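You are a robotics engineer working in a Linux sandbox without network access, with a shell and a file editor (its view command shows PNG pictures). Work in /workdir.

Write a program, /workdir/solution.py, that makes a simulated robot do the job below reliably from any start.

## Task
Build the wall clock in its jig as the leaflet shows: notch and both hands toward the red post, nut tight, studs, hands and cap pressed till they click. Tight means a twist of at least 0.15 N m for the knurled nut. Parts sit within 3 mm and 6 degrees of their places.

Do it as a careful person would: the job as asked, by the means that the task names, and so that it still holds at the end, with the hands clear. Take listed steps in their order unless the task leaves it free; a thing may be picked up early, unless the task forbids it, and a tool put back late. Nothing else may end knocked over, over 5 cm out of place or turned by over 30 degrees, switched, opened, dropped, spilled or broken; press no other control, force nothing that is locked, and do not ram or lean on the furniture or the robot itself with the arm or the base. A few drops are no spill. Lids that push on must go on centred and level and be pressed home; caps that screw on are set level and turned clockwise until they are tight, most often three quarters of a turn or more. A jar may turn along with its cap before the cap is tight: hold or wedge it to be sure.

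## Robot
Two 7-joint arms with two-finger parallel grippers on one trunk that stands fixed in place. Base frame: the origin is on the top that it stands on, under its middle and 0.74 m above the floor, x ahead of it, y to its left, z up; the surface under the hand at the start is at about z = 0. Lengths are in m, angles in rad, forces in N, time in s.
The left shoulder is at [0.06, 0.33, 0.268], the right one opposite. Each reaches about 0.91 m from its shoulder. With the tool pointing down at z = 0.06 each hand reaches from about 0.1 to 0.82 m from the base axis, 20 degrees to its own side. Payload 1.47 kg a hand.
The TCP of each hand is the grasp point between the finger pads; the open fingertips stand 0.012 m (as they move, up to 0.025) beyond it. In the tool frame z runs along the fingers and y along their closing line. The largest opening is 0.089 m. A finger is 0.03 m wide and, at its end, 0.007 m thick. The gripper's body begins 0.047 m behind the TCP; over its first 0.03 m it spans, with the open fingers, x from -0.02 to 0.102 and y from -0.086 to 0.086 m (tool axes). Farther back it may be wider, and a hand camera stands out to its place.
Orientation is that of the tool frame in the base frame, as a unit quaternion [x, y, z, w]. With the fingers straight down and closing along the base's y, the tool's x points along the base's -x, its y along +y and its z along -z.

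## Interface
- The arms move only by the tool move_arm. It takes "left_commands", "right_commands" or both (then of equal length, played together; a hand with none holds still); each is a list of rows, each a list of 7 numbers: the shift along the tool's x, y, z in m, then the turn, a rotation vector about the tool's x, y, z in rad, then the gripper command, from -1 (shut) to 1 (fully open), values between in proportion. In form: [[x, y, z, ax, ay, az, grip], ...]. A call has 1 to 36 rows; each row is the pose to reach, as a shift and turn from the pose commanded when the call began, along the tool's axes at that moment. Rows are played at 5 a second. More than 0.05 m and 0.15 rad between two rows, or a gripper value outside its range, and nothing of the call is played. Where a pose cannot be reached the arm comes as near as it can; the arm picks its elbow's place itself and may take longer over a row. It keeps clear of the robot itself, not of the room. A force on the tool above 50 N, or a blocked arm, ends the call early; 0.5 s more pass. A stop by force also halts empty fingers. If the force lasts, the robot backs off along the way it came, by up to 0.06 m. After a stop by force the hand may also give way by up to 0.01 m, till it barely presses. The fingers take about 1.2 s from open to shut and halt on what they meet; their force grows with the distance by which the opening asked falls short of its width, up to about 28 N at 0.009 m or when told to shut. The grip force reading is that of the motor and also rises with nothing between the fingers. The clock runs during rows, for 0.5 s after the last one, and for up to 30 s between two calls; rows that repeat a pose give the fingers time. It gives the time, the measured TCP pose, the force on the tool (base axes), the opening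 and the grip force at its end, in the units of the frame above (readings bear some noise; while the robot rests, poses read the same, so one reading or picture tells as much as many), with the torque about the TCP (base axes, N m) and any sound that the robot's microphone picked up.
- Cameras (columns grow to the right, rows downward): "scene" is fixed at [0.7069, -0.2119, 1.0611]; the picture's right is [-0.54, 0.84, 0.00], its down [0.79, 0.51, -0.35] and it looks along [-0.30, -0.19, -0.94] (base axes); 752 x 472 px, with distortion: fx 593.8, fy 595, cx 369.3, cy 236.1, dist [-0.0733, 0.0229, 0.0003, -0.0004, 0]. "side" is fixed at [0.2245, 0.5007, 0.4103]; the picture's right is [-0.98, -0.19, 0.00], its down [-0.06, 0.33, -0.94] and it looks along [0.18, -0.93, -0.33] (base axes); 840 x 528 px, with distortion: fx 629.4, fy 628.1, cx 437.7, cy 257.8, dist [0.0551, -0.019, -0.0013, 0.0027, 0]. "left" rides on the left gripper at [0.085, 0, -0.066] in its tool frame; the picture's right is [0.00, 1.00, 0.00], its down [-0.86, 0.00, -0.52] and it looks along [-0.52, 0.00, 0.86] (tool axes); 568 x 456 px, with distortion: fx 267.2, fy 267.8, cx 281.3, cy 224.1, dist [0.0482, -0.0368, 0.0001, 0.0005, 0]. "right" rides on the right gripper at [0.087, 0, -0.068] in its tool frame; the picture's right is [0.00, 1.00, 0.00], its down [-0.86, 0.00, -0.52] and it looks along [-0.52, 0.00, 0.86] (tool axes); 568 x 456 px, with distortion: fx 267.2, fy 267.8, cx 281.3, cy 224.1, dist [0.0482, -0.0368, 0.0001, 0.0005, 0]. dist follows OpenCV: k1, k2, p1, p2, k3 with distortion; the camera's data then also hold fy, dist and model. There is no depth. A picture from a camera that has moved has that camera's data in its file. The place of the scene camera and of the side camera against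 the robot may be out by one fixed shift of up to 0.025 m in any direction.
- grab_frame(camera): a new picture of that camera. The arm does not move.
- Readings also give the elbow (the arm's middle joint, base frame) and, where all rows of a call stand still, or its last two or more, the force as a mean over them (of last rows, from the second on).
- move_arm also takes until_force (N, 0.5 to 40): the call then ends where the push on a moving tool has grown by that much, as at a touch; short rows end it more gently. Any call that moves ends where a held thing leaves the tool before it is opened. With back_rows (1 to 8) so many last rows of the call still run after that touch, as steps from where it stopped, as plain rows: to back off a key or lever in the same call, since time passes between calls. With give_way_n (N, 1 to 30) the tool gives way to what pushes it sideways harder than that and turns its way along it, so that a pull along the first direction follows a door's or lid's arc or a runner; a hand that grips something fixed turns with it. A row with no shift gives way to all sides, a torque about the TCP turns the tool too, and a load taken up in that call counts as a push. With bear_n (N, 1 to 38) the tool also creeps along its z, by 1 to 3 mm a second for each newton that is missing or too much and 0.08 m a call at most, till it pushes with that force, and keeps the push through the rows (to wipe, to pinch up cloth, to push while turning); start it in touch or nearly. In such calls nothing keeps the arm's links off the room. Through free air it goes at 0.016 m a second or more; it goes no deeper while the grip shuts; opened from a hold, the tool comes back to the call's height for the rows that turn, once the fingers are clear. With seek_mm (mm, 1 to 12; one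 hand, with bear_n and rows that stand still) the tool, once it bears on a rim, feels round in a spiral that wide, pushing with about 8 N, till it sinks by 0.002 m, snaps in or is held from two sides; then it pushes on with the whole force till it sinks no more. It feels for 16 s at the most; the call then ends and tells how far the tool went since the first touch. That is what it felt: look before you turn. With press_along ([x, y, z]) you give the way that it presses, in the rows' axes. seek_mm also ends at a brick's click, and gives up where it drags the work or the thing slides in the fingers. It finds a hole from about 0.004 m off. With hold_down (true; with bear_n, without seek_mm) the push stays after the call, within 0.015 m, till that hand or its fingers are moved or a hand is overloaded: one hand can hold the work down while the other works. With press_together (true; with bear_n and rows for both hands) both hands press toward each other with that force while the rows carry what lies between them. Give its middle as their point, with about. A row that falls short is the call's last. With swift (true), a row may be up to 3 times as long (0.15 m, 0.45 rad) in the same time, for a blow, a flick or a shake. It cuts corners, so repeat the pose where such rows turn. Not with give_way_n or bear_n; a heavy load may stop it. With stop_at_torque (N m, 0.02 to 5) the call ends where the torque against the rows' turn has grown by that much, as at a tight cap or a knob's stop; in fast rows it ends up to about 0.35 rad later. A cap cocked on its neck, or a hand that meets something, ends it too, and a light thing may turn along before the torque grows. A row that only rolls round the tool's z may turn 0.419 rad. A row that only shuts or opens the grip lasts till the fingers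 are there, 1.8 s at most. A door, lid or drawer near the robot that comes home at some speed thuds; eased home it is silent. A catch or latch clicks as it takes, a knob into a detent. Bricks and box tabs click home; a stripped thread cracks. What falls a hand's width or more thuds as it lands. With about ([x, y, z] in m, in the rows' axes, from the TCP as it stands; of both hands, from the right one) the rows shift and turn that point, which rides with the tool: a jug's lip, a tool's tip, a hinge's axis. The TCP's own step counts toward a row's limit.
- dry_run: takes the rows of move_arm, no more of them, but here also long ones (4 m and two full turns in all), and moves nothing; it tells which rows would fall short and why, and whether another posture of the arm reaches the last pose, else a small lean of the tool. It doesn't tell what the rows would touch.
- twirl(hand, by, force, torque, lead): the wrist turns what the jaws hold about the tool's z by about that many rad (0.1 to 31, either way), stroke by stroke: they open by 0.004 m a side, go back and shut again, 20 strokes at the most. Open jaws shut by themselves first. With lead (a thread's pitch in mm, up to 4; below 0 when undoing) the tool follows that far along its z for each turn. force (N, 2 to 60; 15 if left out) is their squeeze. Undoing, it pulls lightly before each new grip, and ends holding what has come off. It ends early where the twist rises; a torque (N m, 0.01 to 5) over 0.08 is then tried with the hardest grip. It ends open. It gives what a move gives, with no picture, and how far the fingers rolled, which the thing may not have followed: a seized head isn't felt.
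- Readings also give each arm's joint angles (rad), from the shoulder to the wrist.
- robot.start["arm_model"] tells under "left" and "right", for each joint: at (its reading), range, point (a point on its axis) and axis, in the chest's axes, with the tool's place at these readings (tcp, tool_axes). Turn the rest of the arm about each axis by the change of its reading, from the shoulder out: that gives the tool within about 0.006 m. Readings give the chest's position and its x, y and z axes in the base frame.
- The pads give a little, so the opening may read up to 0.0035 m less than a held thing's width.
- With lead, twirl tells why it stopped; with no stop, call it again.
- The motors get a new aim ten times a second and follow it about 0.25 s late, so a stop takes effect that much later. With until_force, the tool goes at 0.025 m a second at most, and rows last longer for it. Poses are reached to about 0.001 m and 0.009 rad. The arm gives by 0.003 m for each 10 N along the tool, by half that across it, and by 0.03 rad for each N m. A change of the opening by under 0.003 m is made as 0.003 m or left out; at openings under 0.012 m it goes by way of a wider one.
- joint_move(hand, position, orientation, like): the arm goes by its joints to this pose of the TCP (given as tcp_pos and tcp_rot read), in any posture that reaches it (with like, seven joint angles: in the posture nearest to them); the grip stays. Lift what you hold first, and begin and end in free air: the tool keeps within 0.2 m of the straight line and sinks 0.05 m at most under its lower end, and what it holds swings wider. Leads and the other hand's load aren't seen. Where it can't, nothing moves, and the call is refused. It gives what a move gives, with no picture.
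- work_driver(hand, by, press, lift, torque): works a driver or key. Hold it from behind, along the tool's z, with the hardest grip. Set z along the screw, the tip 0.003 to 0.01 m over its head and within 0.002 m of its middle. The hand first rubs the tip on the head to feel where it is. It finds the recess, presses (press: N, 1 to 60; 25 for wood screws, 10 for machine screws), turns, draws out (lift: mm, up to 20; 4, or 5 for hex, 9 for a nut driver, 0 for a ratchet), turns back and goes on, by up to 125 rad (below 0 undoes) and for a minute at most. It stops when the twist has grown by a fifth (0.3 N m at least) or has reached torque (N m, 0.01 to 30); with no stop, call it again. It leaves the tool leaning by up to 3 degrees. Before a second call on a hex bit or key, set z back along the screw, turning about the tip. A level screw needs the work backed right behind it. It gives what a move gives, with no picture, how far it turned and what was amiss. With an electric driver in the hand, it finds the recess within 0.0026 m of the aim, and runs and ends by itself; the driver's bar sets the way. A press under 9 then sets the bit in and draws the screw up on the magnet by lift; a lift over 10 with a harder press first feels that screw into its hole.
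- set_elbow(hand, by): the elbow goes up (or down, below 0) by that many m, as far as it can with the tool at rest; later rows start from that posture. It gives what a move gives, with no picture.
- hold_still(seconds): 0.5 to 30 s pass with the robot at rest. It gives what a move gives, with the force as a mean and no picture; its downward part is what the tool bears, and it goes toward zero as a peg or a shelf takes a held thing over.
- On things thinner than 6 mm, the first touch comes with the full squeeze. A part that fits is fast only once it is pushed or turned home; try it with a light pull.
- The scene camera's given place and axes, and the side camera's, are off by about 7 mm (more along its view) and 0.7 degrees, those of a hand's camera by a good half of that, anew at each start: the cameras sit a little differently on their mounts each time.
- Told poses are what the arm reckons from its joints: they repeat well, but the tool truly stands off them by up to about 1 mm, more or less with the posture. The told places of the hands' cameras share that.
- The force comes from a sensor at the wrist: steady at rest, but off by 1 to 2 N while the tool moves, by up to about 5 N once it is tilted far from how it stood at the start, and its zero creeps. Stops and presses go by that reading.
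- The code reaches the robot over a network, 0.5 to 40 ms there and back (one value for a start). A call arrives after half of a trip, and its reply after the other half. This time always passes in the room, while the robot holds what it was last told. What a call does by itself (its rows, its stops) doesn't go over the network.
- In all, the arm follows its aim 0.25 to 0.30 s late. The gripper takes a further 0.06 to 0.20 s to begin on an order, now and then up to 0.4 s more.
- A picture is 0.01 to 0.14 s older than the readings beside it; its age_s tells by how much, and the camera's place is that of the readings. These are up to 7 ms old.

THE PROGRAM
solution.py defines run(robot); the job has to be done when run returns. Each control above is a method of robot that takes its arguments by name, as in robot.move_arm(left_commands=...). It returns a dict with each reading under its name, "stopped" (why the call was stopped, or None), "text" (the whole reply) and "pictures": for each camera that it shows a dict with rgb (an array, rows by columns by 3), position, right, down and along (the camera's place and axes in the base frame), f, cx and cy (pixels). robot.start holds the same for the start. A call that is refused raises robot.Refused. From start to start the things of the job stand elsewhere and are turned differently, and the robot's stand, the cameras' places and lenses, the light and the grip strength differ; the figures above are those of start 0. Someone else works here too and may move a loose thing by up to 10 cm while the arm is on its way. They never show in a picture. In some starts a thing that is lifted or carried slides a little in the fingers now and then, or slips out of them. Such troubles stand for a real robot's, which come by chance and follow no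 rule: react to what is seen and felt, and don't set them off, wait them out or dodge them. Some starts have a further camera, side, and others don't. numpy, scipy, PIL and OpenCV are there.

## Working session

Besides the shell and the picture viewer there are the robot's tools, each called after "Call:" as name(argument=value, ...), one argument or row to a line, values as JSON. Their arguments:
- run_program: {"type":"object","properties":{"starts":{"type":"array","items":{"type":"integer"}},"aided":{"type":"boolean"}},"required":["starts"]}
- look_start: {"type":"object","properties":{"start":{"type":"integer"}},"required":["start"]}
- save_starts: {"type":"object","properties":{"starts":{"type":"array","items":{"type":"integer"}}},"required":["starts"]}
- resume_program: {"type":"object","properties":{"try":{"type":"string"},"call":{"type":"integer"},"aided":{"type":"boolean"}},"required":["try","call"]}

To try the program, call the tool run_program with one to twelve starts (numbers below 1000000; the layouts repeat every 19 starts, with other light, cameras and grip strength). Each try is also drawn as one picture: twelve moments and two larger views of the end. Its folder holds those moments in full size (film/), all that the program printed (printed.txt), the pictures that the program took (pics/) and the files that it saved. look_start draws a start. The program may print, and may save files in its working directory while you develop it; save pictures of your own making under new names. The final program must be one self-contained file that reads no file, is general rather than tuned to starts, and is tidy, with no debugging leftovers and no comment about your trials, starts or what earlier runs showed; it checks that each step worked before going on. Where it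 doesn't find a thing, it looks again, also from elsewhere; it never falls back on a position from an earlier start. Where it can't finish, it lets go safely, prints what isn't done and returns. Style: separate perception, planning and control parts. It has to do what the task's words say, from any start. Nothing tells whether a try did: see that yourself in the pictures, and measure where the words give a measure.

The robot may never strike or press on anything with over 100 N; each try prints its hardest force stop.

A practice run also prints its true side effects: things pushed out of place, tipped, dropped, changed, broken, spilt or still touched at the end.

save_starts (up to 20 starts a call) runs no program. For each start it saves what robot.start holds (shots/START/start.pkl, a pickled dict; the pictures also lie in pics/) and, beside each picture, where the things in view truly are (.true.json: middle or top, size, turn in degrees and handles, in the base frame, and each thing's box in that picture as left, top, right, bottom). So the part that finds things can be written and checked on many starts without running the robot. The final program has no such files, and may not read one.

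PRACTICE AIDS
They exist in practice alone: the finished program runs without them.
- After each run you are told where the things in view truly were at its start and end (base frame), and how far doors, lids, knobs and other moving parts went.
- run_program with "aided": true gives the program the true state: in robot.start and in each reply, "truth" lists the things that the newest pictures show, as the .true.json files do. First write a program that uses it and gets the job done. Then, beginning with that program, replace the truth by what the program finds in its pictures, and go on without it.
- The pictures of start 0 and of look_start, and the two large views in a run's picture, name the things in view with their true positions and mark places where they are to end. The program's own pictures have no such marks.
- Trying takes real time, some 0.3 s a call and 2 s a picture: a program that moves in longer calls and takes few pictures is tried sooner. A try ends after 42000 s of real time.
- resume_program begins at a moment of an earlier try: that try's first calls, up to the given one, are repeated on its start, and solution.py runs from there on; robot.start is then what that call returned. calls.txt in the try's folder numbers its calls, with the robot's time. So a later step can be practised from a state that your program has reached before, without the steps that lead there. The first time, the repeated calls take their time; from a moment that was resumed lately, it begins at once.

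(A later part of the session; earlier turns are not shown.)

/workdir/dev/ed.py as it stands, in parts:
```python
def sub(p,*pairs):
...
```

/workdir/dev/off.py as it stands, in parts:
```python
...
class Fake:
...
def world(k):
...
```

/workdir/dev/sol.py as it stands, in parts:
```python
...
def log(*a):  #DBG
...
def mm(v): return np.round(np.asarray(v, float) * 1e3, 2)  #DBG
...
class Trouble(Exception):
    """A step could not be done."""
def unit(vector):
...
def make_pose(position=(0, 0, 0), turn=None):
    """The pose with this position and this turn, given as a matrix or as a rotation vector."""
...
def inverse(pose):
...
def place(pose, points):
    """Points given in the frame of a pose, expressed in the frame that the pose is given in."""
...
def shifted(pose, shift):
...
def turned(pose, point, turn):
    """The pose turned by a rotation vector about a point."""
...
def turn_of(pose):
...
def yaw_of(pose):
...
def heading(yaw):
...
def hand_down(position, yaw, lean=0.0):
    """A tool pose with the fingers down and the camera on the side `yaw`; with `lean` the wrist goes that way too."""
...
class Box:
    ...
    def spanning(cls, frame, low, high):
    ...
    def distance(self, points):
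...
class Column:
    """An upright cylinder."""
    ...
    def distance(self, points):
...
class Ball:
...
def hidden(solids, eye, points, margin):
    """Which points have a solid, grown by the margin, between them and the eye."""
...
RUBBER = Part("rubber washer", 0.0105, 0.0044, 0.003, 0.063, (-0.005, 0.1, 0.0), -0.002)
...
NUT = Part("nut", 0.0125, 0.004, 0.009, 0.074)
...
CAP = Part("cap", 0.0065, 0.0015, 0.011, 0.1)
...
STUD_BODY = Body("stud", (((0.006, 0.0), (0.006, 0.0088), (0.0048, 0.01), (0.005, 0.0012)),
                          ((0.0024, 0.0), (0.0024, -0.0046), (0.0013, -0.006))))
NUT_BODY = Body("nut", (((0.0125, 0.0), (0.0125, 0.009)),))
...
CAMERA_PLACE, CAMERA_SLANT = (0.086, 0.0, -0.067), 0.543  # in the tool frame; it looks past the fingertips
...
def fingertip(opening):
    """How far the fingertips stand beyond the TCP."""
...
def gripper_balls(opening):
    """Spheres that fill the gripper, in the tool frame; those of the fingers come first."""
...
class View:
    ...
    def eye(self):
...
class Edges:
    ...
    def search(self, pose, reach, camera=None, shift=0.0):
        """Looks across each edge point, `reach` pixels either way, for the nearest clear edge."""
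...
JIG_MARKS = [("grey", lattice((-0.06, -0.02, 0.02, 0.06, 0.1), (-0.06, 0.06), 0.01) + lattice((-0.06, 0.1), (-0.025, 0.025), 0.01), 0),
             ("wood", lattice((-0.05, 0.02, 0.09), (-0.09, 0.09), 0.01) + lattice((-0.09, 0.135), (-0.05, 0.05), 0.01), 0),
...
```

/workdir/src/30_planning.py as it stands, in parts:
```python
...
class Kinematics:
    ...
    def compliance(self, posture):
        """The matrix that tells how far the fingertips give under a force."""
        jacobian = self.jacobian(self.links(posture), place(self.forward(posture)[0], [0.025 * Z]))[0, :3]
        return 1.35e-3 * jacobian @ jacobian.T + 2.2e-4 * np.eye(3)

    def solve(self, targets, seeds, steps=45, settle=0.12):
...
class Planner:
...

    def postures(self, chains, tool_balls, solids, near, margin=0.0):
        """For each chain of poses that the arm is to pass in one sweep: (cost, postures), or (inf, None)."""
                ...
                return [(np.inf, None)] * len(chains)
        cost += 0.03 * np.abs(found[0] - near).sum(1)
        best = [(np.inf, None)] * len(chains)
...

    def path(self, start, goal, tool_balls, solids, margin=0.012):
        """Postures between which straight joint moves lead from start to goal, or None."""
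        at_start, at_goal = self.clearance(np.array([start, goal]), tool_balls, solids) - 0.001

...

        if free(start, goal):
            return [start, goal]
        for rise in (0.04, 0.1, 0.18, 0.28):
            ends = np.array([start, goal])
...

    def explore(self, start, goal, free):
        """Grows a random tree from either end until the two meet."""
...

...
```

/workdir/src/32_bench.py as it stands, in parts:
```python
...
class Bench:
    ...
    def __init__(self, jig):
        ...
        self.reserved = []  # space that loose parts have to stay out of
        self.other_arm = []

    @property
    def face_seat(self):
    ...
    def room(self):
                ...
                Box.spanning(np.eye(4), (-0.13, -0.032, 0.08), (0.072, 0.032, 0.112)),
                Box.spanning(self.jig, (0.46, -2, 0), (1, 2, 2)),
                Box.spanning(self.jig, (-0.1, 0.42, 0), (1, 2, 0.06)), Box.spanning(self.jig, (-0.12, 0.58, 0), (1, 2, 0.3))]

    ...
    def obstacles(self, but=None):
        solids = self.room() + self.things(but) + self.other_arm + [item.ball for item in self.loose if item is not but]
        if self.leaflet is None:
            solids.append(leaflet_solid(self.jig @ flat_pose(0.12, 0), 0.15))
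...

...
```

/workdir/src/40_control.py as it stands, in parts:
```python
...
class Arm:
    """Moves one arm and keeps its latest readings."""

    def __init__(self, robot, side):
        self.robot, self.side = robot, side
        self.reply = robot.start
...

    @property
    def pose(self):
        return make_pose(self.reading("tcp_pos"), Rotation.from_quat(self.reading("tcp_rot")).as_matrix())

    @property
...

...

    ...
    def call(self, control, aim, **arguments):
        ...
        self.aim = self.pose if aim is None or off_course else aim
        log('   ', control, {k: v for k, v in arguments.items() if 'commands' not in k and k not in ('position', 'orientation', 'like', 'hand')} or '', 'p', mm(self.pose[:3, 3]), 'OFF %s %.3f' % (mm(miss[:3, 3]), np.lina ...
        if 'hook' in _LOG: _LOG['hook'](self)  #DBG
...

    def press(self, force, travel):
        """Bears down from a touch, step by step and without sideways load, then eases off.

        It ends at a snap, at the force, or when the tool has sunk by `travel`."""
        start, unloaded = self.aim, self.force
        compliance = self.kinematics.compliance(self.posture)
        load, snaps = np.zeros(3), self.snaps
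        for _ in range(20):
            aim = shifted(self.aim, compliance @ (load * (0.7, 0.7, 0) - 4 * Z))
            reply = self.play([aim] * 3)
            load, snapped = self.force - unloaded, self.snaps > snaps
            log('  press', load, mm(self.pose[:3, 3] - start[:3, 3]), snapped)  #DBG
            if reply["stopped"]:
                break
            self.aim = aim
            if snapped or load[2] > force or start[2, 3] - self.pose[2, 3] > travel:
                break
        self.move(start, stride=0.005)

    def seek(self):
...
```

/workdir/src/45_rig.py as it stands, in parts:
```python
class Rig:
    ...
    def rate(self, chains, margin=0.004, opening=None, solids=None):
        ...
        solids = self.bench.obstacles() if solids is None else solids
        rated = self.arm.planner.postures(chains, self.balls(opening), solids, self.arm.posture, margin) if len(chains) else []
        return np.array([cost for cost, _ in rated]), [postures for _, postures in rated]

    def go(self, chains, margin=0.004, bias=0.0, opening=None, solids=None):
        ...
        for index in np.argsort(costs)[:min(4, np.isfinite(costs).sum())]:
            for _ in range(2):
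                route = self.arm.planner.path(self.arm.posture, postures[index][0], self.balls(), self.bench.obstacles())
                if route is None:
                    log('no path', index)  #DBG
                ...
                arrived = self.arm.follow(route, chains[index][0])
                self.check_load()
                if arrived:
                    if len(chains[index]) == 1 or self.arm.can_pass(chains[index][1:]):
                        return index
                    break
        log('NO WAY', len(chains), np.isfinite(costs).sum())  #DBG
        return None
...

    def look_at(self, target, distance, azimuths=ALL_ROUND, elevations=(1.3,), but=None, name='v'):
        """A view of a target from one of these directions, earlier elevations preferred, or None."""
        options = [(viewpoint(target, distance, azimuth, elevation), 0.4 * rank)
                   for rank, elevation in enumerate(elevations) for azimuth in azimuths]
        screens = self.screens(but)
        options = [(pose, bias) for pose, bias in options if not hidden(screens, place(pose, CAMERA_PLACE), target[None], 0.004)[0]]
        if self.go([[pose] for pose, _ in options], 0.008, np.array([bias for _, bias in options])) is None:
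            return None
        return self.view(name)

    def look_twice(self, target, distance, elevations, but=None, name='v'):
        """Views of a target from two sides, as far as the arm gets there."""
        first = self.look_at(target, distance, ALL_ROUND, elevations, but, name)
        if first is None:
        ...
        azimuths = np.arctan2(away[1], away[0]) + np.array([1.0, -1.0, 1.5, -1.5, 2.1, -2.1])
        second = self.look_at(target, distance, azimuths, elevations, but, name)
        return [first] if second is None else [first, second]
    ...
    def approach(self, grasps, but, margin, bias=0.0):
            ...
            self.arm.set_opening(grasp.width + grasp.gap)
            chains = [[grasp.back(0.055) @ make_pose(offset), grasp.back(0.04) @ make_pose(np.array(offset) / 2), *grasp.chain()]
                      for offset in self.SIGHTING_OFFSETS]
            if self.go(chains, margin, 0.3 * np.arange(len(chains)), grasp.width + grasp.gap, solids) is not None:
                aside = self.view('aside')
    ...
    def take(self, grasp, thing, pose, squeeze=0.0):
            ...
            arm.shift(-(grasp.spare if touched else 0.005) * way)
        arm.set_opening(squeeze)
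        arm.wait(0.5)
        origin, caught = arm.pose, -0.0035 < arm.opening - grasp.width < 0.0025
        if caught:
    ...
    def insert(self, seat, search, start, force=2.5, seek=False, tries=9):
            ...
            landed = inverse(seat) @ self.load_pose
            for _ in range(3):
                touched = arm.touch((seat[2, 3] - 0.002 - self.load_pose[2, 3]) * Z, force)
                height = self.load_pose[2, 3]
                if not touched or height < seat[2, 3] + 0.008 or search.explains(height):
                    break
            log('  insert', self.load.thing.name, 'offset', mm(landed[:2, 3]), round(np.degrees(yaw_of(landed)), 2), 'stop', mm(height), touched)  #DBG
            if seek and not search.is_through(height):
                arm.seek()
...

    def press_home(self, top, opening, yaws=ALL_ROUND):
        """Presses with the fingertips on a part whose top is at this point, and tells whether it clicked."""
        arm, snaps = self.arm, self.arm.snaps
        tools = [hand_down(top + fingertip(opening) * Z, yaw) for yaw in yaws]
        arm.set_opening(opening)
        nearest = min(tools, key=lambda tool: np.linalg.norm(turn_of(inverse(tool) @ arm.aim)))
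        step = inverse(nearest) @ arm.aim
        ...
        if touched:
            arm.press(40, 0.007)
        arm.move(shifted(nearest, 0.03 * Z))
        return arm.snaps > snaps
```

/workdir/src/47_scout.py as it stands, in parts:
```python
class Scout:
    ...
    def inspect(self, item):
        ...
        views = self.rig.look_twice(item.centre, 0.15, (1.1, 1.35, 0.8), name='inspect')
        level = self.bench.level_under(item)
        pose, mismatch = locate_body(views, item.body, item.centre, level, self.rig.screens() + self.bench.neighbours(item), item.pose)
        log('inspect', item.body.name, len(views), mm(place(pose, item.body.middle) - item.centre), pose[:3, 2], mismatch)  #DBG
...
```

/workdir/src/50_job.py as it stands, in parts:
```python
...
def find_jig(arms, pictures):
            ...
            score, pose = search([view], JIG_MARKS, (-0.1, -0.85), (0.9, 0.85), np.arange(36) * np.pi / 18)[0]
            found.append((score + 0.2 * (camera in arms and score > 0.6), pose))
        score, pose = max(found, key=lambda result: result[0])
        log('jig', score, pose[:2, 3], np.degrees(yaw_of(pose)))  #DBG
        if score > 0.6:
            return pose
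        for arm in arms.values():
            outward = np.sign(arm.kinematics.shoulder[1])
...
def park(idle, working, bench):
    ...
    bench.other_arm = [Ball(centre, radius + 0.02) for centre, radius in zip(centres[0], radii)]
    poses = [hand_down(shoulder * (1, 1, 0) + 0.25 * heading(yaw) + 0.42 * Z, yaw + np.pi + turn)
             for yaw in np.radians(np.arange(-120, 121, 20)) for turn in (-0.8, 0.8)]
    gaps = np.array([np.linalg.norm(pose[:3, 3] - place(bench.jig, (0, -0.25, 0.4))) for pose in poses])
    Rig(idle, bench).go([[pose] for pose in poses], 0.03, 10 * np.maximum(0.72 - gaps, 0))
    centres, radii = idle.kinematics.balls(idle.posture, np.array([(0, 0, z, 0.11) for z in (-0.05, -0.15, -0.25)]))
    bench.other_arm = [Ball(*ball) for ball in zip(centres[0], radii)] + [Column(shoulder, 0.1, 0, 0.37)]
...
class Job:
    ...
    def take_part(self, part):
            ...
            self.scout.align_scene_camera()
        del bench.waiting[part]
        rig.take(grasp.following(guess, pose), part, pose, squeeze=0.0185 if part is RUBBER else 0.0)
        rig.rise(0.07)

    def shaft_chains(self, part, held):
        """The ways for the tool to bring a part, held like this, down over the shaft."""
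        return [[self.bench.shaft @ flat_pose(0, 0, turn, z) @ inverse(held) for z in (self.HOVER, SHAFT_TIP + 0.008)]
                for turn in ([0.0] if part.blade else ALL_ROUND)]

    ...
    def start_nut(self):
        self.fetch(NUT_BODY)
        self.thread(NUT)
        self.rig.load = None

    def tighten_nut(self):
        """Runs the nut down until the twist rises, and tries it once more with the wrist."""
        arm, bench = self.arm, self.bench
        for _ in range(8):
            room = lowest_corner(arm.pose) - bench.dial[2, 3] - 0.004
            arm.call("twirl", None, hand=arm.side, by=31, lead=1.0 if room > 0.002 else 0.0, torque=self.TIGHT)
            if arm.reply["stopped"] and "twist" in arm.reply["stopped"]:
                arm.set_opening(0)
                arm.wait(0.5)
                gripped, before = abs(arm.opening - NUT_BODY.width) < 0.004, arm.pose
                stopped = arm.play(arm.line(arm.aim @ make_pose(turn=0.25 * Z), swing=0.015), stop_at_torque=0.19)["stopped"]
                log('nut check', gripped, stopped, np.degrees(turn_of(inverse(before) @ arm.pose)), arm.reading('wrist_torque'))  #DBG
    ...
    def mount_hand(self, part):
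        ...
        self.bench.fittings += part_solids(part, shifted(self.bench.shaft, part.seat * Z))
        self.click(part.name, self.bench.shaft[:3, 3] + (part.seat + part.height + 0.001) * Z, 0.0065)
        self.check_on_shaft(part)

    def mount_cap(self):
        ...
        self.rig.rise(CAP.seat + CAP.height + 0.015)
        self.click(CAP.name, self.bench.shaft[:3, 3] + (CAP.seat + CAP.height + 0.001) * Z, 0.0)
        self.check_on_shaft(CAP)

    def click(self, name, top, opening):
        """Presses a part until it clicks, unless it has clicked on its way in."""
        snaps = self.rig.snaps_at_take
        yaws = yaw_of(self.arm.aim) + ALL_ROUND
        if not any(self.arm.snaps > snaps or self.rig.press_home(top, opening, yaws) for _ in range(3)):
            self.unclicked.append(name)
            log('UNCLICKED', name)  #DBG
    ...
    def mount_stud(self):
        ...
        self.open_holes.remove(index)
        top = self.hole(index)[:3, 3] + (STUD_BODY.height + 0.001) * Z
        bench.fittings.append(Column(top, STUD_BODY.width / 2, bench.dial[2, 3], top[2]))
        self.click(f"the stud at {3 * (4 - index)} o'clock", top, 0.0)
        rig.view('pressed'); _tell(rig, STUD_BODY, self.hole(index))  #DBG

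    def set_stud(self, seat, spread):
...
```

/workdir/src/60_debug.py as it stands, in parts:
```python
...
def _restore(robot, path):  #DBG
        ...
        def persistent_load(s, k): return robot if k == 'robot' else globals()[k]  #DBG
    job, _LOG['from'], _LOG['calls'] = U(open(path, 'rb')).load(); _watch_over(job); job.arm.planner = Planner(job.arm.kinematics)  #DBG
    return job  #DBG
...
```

```bash
cd /workdir
cat > dev/p1.py <<'E'
from ed import sub
sub('30_planning.py',
'''        """The matrix that tells how far the fingertips give under a force."""
        jacobian = self.jacobian(self.links(posture), place(self.forward(posture)[0], [0.025 * Z]))[0, :3]
        return 1.35e-3 * jacobian @ jacobian.T + 2.2e-4 * np.eye(3)
''','''        """The matrix that tells how far the TCP shifts and turns under a force and a torque."""
        jacobian = self.jacobian(self.links(posture), self.forward(posture)[:, :3, 3])[0] * np.repeat([1, 4], 3)[:, None]
        return 1.35e-3 * jacobian @ jacobian.T + np.diag(np.repeat([2.2e-4, 0.03], 3))
''',
'''    def postures(self, chains, tool_balls, solids, near, margin=0.0):''','''    def postures(self, chains, tool_balls, solids, near, margin=0.0, travel_cost=0.03):''',
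'''cost += 0.03 * np.abs''','''cost += travel_cost * np.abs''',
'''    def path(self, start, goal, tool_balls, solids, margin=0.012):
        """Postures between which straight joint moves lead from start to goal, or None."""
''','''    def path(self, start, goal, tool_balls, solids, loaded, margin=0.012):
        """Postures between which straight joint moves lead from start to goal, or None."""
''',
'''        if free(start, goal):
            return [start, goal]
        for rise''','''        route = self.low_path(start, goal, free) if loaded else None
        if route is not None:
            return route
        if free(start, goal):
            return [start, goal]
        for rise''',
'''    def explore(self, start, goal, free):''','''    def low_path(self, start, goal, free):
        """A route on which the TCP goes nearly straight and no higher than it must, as suits carrying, or None."""
        line = np.linspace(start, goal, int(np.abs(goal - start)[:6].max() / 0.5) + 4)
        tools = self.kinematics.forward(line)
        first, last = tools[[0, -1], :3, 3]
        for height in max(first[2], last[2]) + np.array([0.0, 0.025, 0.05, 0.09]):
            def low_and_free(*leg):
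                points = self.kinematics.forward(np.linspace(*leg, 7))[:, :3, 3]
                bulge = np.linalg.norm((points - np.linspace(points[0], points[-1], 7))[:, :2], axis=1).max()
                return points[:, 2].max() < height + 0.025 and bulge < 0.06 and free(*leg)

            shares = np.linspace(0, 1, len(line) - 2)[:, None]
            tools[1:-1, :3, 3] = (first + shares * (last - first)) * (1, 1, 0) + height * Z
            postures, reached = self.kinematics.solve(tools[1:-1], line[1:-1])
            route = [start, *postures[reached], goal]
            if all(np.abs(leg[1] - leg[0])[:6].max() < 1.2 and low_and_free(*leg) for leg in zip(route, route[1:])):
                return self.shorten(route, low_and_free)
        return None

    def explore(self, start, goal, free):''')
sub('32_bench.py','''Box.spanning(self.jig, (0.46, -2, 0), (1, 2, 2)),''','''Box.spanning(self.jig, (0.46, -2, 0), (1, 2, 2)), Box.spanning(self.jig, (-1, -2, 0), (1, -1.17, 2)),''')
sub('40_control.py',
'''    @property
    def force(self):
        return self.reading("wrist_force")
''','''    @property
    def wrench(self):
        return np.r_[self.reading("wrist_force"), self.reading("wrist_torque")]
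''',
"""'F', self.force,""","""'F', self.wrench[:3],""",
'''    def press(self, force, travel):
        """Bears down from a touch, step by step and without sideways load, then eases off.

        It ends at a snap, at the force, or when the tool has sunk by `travel`."""
        start, unloaded = self.aim, self.force
        compliance = self.kinematics.compliance(self.posture)
        load, snaps = np.zeros(3), self.snaps
        for _ in range(20):
            aim = shifted(self.aim, compliance @ (load * (0.7, 0.7, 0) - 4 * Z))
            reply = self.play([aim] * 3)
            load, snapped = self.force - unloaded, self.snaps > snaps
            log('  press', load, mm(self.pose[:3, 3] - start[:3, 3]), snapped)  #DBG
            if reply["stopped"]:
                break
            self.aim = aim
            if snapped or load[2] > force or start[2, 3] - self.pose[2, 3] > travel:
                break
        self.move(start, stride=0.005)
''','''    def press(self, unloaded, off_centre=0.0):
        """Bears down from a touch, step by step and without sideways load, until something snaps; then eases off.

        With `off_centre` the push is shared between the open fingers so that it acts that far along the tool's y."""
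        start, snaps, load = self.aim, self.snaps, np.zeros(6)
        compliance = self.kinematics.compliance(self.posture)
        lever, hinge = start[:3, :3] @ (0, off_centre, fingertip(self.opening)), start[:3, 0]
        for _ in range(20):
            push = min(4.0, self.HARDEST_PRESS + 1 - load[2]) * Z - load[:3] * (0.7, 0.7, 0)
            imbalance = (load[3:] - np.cross(lever, load[:3])) @ hinge if off_centre else 0.0
            give = compliance @ np.r_[push, np.cross(lever, push) - 0.7 * imbalance * hinge]
            aim = shifted(turned(self.aim, self.aim[:3, 3], -give[3:]), -give[:3])
            reply = self.play([aim] * 3)
            load = self.wrench - unloaded
            log('  press', load, mm(self.pose[:3, 3] - start[:3, 3]), self.snaps > snaps, 'at', mm((load[3:] - np.cross(lever, load[:3])) @ hinge / max(load[2], 1)), 'turn', np.degrees(turn_of(inverse(start) @ self.pose)).round(2))  #DBG
            if reply["stopped"]:
                break
            self.aim = aim
            if self.snaps > snaps or load[2] > self.HARDEST_PRESS or start[2, 3] - self.pose[2, 3] > 0.004:
                break
        self.move(start, stride=0.005, swing=0.01)
''',
'''    """Moves one arm and keeps its latest readings."""
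''','''    """Moves one arm and keeps its latest readings."""

    HARDEST_PRESS = 43
''')
sub('45_rig.py',
'''        rated = self.arm.planner.postures(chains, self.balls(opening), solids, self.arm.posture, margin) if len(chains) else []
''','''        if not len(chains):
            return np.zeros(0), []
        rated = self.arm.planner.postures(chains, self.balls(opening), solids, self.arm.posture, margin, 0.1 if self.load else 0.03)
''',
'''self.balls(), self.bench.obstacles())
''','''self.balls(), self.bench.obstacles(), bool(self.load))
''',
'''                self.check_load()
                if arrived:
''','''                self.check_load()
                if self.arm.reply["stopped"]:
                    self.bench.surprises.append(Ball(self.arm.pose[:3, 3] + 0.05 * unit(chains[index][0][:3, 3] - self.arm.pose[:3, 3]), 0.03))
                    raise Trouble("the arm ran into something")
                if arrived:
''',
'''        options = [(viewpoint(target, distance, azimuth, elevation), 0.4 * rank)
                   for rank, elevation in enumerate(elevations) for azimuth in azimuths]
        screens = self.screens(but)
        options = [(pose, bias) for pose, bias in options if not hidden(screens, place(pose, CAMERA_PLACE), target[None], 0.004)[0]]
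        if self.go([[pose] for pose, _ in options], 0.008, np.array([bias for _, bias in options])) is None:
            return None
        return self.view(name)
''','''        screens = [solid for solid in self.screens() if solid.distance(target) > 0.0045]
        for farther, lower in ((0.0, 0.0), (0.05, 0.2), (0.1, 0.2)):
            options = [(viewpoint(target, distance + farther, azimuth, elevation - lower), 0.4 * rank)
                       for rank, elevation in enumerate(elevations) for azimuth in azimuths]
            options = [option for option in options if not hidden(screens, place(option[0], CAMERA_PLACE), target[None], 0.004)[0]]
            if self.go([[pose] for pose, _ in options], 0.008, np.array([bias for _, bias in options])) is not None:
                return self.view(name)
        return None
''',
'''elevations=(1.3,), but=None, name='v'):''','''elevations=(1.3,), name='v'):''',
'''    def look_twice(self, target, distance, elevations, but=None, name='v'):''','''    def look_twice(self, target, distance, elevations, name='v'):''',
'''ALL_ROUND, elevations, but, name)''','''ALL_ROUND, elevations, name)''',
'''azimuths, elevations, but, name)''','''azimuths, elevations, name)''',
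'''            chains = [[grasp.back(0.055) @ make_pose(offset), grasp.back(0.04) @ make_pose(np.array(offset) / 2), *grasp.chain()]
                      for offset in self.SIGHTING_OFFSETS]
''','''            chains = [[grasp.back(0.025 + 0.03 * share) @ make_pose(share * np.array(offset)) for share in (1, 0.8, 0.6, 0.4, 0.2)]
                      + grasp.chain() for offset in self.SIGHTING_OFFSETS]
''',
'''        arm.set_opening(squeeze)
        arm.wait(0.5)
        origin,''','''        for _ in range(3):
            arm.set_opening(squeeze)
            if not arm.reply["stopped"]:
                break
            arm.set_opening(grasp.width + grasp.gap)
        arm.wait(0.5)
        origin,''',
'''    def press_home(self, top, opening, yaws=ALL_ROUND):
        """Presses with the fingertips on a part whose top is at this point, and tells whether it clicked."""
        arm, snaps = self.arm, self.arm.snaps
        tools = [hand_down(top + fingertip(opening) * Z, yaw) for yaw in yaws]
        arm.set_opening(opening)
''','''    def press_home(self, tools, opening, through):
        """Presses with the fingertips, which touch at each of these tool poses, on a line through a point.

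        Tells whether something clicked."""
        arm, snaps = self.arm, self.arm.snaps
        arm.set_opening(opening)
''',
'''        for _ in range(2):
            touched = arm.touch((nearest[2, 3] - 0.004''','''        unloaded = arm.wrench
        for _ in range(2):
            touched = arm.touch((nearest[2, 3] - 0.004''',
'''            arm.press(40, 0.007)
''','''            arm.press(unloaded, round(place(inverse(nearest), through)[1], 3))
''')
sub('32_bench.py','''        self.other_arm = []
''','''        self.other_arm = []
        self.surprises = []  # where the arm has met something that is not on the map
''',
'''        solids = self.room() + self.things(but) + self.other_arm + [item.ball for item in self.loose if item is not but]
''','''        solids = self.room() + self.things(but) + self.other_arm + self.surprises
        solids += [item.ball for item in self.loose if item is not but]
''')
sub('47_scout.py',
'''        level = self.bench.level_under(item)
''','''        if not views:
            return True
        level = self.bench.level_under(item)
''')
sub('50_job.py',
'''            found.append((score + 0.2 * (camera in arms and score > 0.6), pose))
        score, pose = max(found, key=lambda result: result[0])
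''','''            found.append((score + 0.2 * (camera in arms and score > 0.6), pose, view))
        score, pose, view = max(found, key=lambda result: result[0])
''',
'''        if score > 0.6:
            return pose
''','''        if score > 0.6:
            return search([view], JIG_MARKS, (-0.02, -0.02), (0.02, 0.02), np.radians(np.arange(-9, 10)), pose, 0.002)[0][1]
''',
'''    poses = [hand_down(shoulder * (1, 1, 0) + 0.25 * heading(yaw) + 0.42 * Z, yaw + np.pi + turn)
             for yaw in np.radians(np.arange(-120, 121, 20)) for turn in (-0.8, 0.8)]
    gaps = np.array([np.linalg.norm(pose[:3, 3] - place(bench.jig, (0, -0.25, 0.4))) for pose in poses])
    Rig(idle, bench).go([[pose] for pose in poses], 0.03, 10 * np.maximum(0.72 - gaps, 0))
''','''    bench.other_arm.append(Box.spanning(bench.jig, (0.41, -2, 0), (1, 2, 2)))  # the jig's turn is not yet well known
    poses = [hand_down(shoulder * (1, 1, 0) + 0.21 * heading(yaw) + 0.55 * Z, yaw + np.pi + turn)
             for yaw in np.radians(np.arange(-90, 91, 10)) for turn in (-0.8, 0.0, 0.8)]
    gaps = np.array([np.linalg.norm(pose[:3, 3] - place(bench.jig, (0, -0.25, 0.3))) for pose in poses])
    Rig(idle, bench).go([[pose] for pose in poses], 0.02, 3 * np.maximum(0.65 - gaps, 0))
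''',
'''        self.thread(NUT)
        self.rig.load = None
''','''        self.thread(NUT)
        self.rig.release(0.012)

    def straddle_nut(self):
        """Brings the open fingers round the nut, just above the face; twirling lets the hand drift."""
        arm, point = self.arm, self.bench.shaft[:3, 3] + (self.bench.dial[2, 3] + 0.003) * Z
        if arm.opening < NUT_BODY.width + 0.008:
            arm.set_opening(NUT_BODY.width + 0.012)
        tool = fingers_at(point, yaw_of(arm.pose))
        if np.linalg.norm((arm.pose - tool)[:3, 3]) > 0.01:
            tools = [fingers_at(point, yaw) for yaw in ALL_ROUND]
            tool = tools[self.rig.reach([[shifted(tool, 0.04 * Z), tool] for tool in tools], "the nut", margin=0.001)]
        arm.move(tool, until_force=5)
''',
'''        for _ in range(8):
            room = lowest_corner(arm.pose) - bench.dial[2, 3] - 0.004
            arm.call("twirl", None, hand=arm.side, by=31, lead=1.0 if room > 0.002 else 0.0, torque=self.TIGHT)
''','''        for _ in range(12):
            self.straddle_nut()
            arm.call("twirl", None, hand=arm.side, by=9, torque=self.TIGHT)
''',
'''        self.click(part.name, self.bench.shaft[:3, 3] + (part.seat + part.height + 0.001) * Z, 0.0065)
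''','''        self.press_on_shaft(part, 0.0065)
''',
'''        self.click(CAP.name, self.bench.shaft[:3, 3] + (CAP.seat + CAP.height + 0.001) * Z, 0.0)
''','''        self.press_on_shaft(CAP, 0.0)
''',
'''    def click(self, name, top, opening):
        """Presses a part until it clicks, unless it has clicked on its way in."""
        snaps = self.rig.snaps_at_take
        yaws = yaw_of(self.arm.aim) + ALL_ROUND
        if not any(self.arm.snaps > snaps or self.rig.press_home(top, opening, yaws) for _ in range(3)):
''','''    def press_on_shaft(self, part, opening):
        top = self.bench.shaft[:3, 3] + (part.seat + part.height + 0.001) * Z
        tools = [hand_down(top + fingertip(opening) * Z, yaw) for yaw in yaw_of(self.arm.aim) + ALL_ROUND]
        self.click(part.name, tools, opening, top)

    def click(self, name, tools, opening, through):
        """Presses a part until it clicks, unless it has clicked on its way in."""
        snaps = self.rig.snaps_at_take
        if not any(self.arm.snaps > snaps or self.rig.press_home(tools, opening, through) for _ in range(3)):
''',
'''        top = self.hole(index)[:3, 3] + (STUD_BODY.height + 0.001) * Z
        bench.fittings.append(Column(top, STUD_BODY.width / 2, bench.dial[2, 3], top[2]))
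        self.click(f"the stud at {3 * (4 - index)} o'clock", top, 0.0)
        rig.view('pressed'); _tell(rig, STUD_BODY, self.hole(index))  #DBG
''','''        self.press_stud(index)
        rig.view('pressed'); _tell(rig, STUD_BODY, self.hole(index))  #DBG

    def press_stud(self, index):
        """The studs lie beyond the posts that bear the face, so one finger holds the nut down while the other presses."""
        bench, opening = self.bench, 0.083
        top = self.hole(index) @ make_pose((STUD_BODY.height + 0.001) * Z)
        bench.fittings.append(Column(top[:2, 3], STUD_BODY.width / 2, bench.dial[2, 3], top[2, 3]))
        middle = top @ make_pose(turn=-0.01 * Y) @ make_pose((-opening / 2 - 0.0035, 0, fingertip(opening)))
        tools = [middle @ hand_down(np.zeros(3), side * np.pi / 2) for side in (1, -1)]
        self.click(f"the stud at {3 * (4 - index)} o'clock", tools, opening, place(top, -0.024 * X))
''',
'''        del bench.waiting[part]
        rig.take(grasp.following(guess, pose), part, pose, squeeze=0.0185 if part is RUBBER else 0.0)
        rig.rise(0.07)
''','''        try:
            rig.take(grasp.following(guess, pose), part, pose, squeeze=0.0185 if part is RUBBER else 0.0)
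        finally:
            if rig.load is not None or rig.dropped is not None:
                del bench.waiting[part]
        rig.rise(0.07)
''')
sub('60_debug.py','''job.arm.planner = Planner(job.arm.kinematics)''','''job.arm.planner = Planner(job.arm.kinematics); job.bench.__dict__.setdefault('surprises', [])''')
E
cd dev && python3 p1.py && cd .. && python3 dev/build.py lib && cat > dev/t32.py <<'E'
from off import *
import time
class FArm(Arm):
    def call(s,control,aim,**a):
        r=dict(s.reply); r['stopped']=None
        if control=='joint_move':
            r[s.side+'_joint angles']=a['like']; r[s.side+'_tcp_pos']=a['position']; r[s.side+'_tcp_rot']=a['orientation']; s.track.append(np.round(a['position'],2))
        s.reply=r; s.aim=s.pose; return r
for k in range(19):
    r=Fake(k); arms={s:FArm(r,s) for s in ('left','right')}
    J=find_jig(arms,r.start['pictures']); T=world(k).bench.jig; b=Bench(J)
    w,idle=sorted(arms.values(),key=lambda a:np.linalg.norm(a.kinematics.shoulder-J[:3,3])); idle.track=[]; q0=idle.posture
    park(idle,w,b)
    c,rad=idle.kinematics.balls(idle.posture,gripper_balls(.089)); p=place(inverse(T),c[0])
    print(k,'yaw err %.1f'%np.degrees(yaw_of(inverse(T)@J)),len(idle.track),'tcp',place(inverse(T),idle.pose[:3,3]).round(2),'umax %.2f vmin %.2f vmax %.2f'%((p[:,0]+rad).max(),(p[:,1]-rad).min(),(p[:,1]+rad).max()),idle.posture.round(2))
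E
python3 dev/t32.py
```

```text
0 yaw err -3.0 2 tcp [-0.42 -0.7   0.55] umax -0.06 vmin -0.99 vmax -0.62 [-0.15 -0.56 -0.01  1.55 -0.01  2.15 -2.33]
1 yaw err -1.0 2 tcp [-0.39 -0.73  0.55] umax 0.00 vmin -0.98 vmax -0.65 [-0.32 -0.56 -0.01  1.55 -0.01  2.15 -2.33]
2 yaw err -0.0 2 tcp [ 0.32 -0.45  0.55] umax 0.38 vmin -0.82 vmax -0.36 [ 0.2  -0.56 -0.01  1.55 -0.01  2.15 -2.33]
3 yaw err -2.0 2 tcp [ 0.31 -0.62  0.55] umax 0.36 vmin -1.00 vmax -0.54 [ 0.02 -0.58  0.21  1.54  0.14  2.17 -2.59]
4 yaw err 2.0 6 tcp [ 0.35 -0.97  0.55] umax 0.41 vmin -1.05 vmax -0.64 [-1.6  -0.56  0.01  1.55  0.01  2.15  2.33]
5 yaw err 7.0 2 tcp [-0.35 -0.72  0.55] umax -0.02 vmin -1.06 vmax -0.64 [ 0.03 -0.56 -0.01  1.55 -0.01  2.15 -2.33]
6 yaw err -1.0 2 tcp [ 0.31 -0.67  0.55] umax 0.36 vmin -1.05 vmax -0.59 [ 0.02 -0.58  0.21  1.54  0.14  2.17 -2.59]
7 yaw err 2.0 2 tcp [ 0.35 -0.87  0.55] umax 0.40 vmin -1.07 vmax -0.74 [ 0.61 -1.01 -0.33  1.4  -0.62  2.65 -2.51]
8 yaw err -3.0 2 tcp [-0.39 -0.73  0.55] umax 0.00 vmin -0.98 vmax -0.65 [-0.32 -0.56 -0.01  1.55 -0.01  2.15 -2.33]
9 yaw err 2.0 6 tcp [ 0.35 -0.97  0.55] umax 0.41 vmin -1.05 vmax -0.63 [-1.6  -0.56  0.01  1.55  0.01  2.15  2.33]
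10 yaw err 3.0 2 tcp [-0.42 -0.7   0.55] umax -0.06 vmin -0.99 vmax -0.62 [-0.15 -0.56 -0.01  1.55 -0.01  2.15 -2.33]
11 yaw err -4.0 2 tcp [ 0.27 -0.56  0.55] umax 0.33 vmin -0.96 vmax -0.49 [ 0.09 -0.6   0.25  1.54  0.17  2.18 -2.64]
12 yaw err 2.0 2 tcp [-0.39 -0.73  0.55] umax 0.00 vmin -0.98 vmax -0.65 [-0.32 -0.56 -0.01  1.55 -0.01  2.15 -2.33]
13 yaw err -0.0 2 tcp [ 0.32 -0.45  0.55] umax 0.38 vmin -0.82 vmax -0.36 [ 0.2  -0.56 -0.01  1.55 -0.01  2.15 -2.33]
14 yaw err 2.0 3 tcp [ 0.35 -0.97  0.55] umax 0.42 vmin -1.04 vmax -0.76 [-0.58 -0.67 -0.37  1.53 -0.29  2.23 -2.62]
15 yaw err -1.0 2 tcp [-0.42 -0.7   0.55] umax -0.06 vmin -0.99 vmax -0.62 [-0.14 -0.56 -0.01  1.55 -0.01  2.15 -2.33]
16 yaw err 2.0 1 tcp [ 0.33 -0.68  0.55] umax 0.39 vmin -1.09 vmax -0.60 [ 0.55 -0.56 -0.01  1.55 -0.01  2.15 -2.33]
17 yaw err 1.0 2 tcp [-0.44 -0.68  0.55] umax -0.05 vmin -0.93 vmax -0.60 [-0.32 -0.56 -0.01  1.55 -0.01  2.15 -2.33]
18 yaw err -0.0 2 tcp [-0.37 -0.75  0.55] umax -0.01 vmin -1.04 vmax -0.67 [-0.14 -0.56 -0.01  1.55 -0.01  2.15 -2.33]
```

```bash
cd /workdir && wc -l src/*.py && ls dev runs
```

```text
   176 src/00_head.py
   182 src/10_models.py
   341 src/20_perception.py
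   154 src/22_silhouettes.py
   192 src/24_search.py
   212 src/30_planning.py
   126 src/32_bench.py
   223 src/34_grasps.py
   184 src/40_control.py
   223 src/45_rig.py
   212 src/47_scout.py
   480 src/50_job.py
    42 src/60_debug.py
  2747 total
dev:
B0.pkl
aid.py
aid2.py
build.py
cal.pkl
cam.py
dv.py
e1.py
e10.py
e11.py
e12.py
e13.py
e14.py
e15.py
e16.py
e17.py
e18.py
e2.py
e3.py
e4.py
e5.py
e6.py
e7.py
e8.py
e9.py
ed.py
fake.py
lg.sh
lib0.py
mont.py
mounts.pkl
mounts2.pkl
off.py
p1.py
pk.py
seg.sh
sol.py
strict.py
summ.py
t1.py
t10.py
t11.py
t12.py
t13.py
t14.py
t15.py
t16.py
t17.py
t18.py
t19.py
t2.py
t20.py
t21.py
t22.py
t23.py
t24.py
t25.py
t26.py
t27.py
t3.py
t30.py
t31.py
t32.py
t4.py
t5.py
t6.py
t7.py
t8.py
t9.py
things.pkl
truth.py

runs:
002_start0
003_start0
004_start0
005_start0
007_start0
007_start13
008_start0
009_start0
010_start0
011_start0
012_start0
013_start0
014_start0
015_start0
016_start0
017_start0
018_start0
019_start0
020_start0
021_start17
021_start4
022_start1
022_start10
022_start13
022_start14
022_start15
022_start18
022_start2
022_start25
022_start7
022_start8
023_start0
023_start4
024_start0
025_start0
026_start0
027_start0
028_start0
029_start15
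029_start17
029_start2
029_start3
029_start5
029_start7
```

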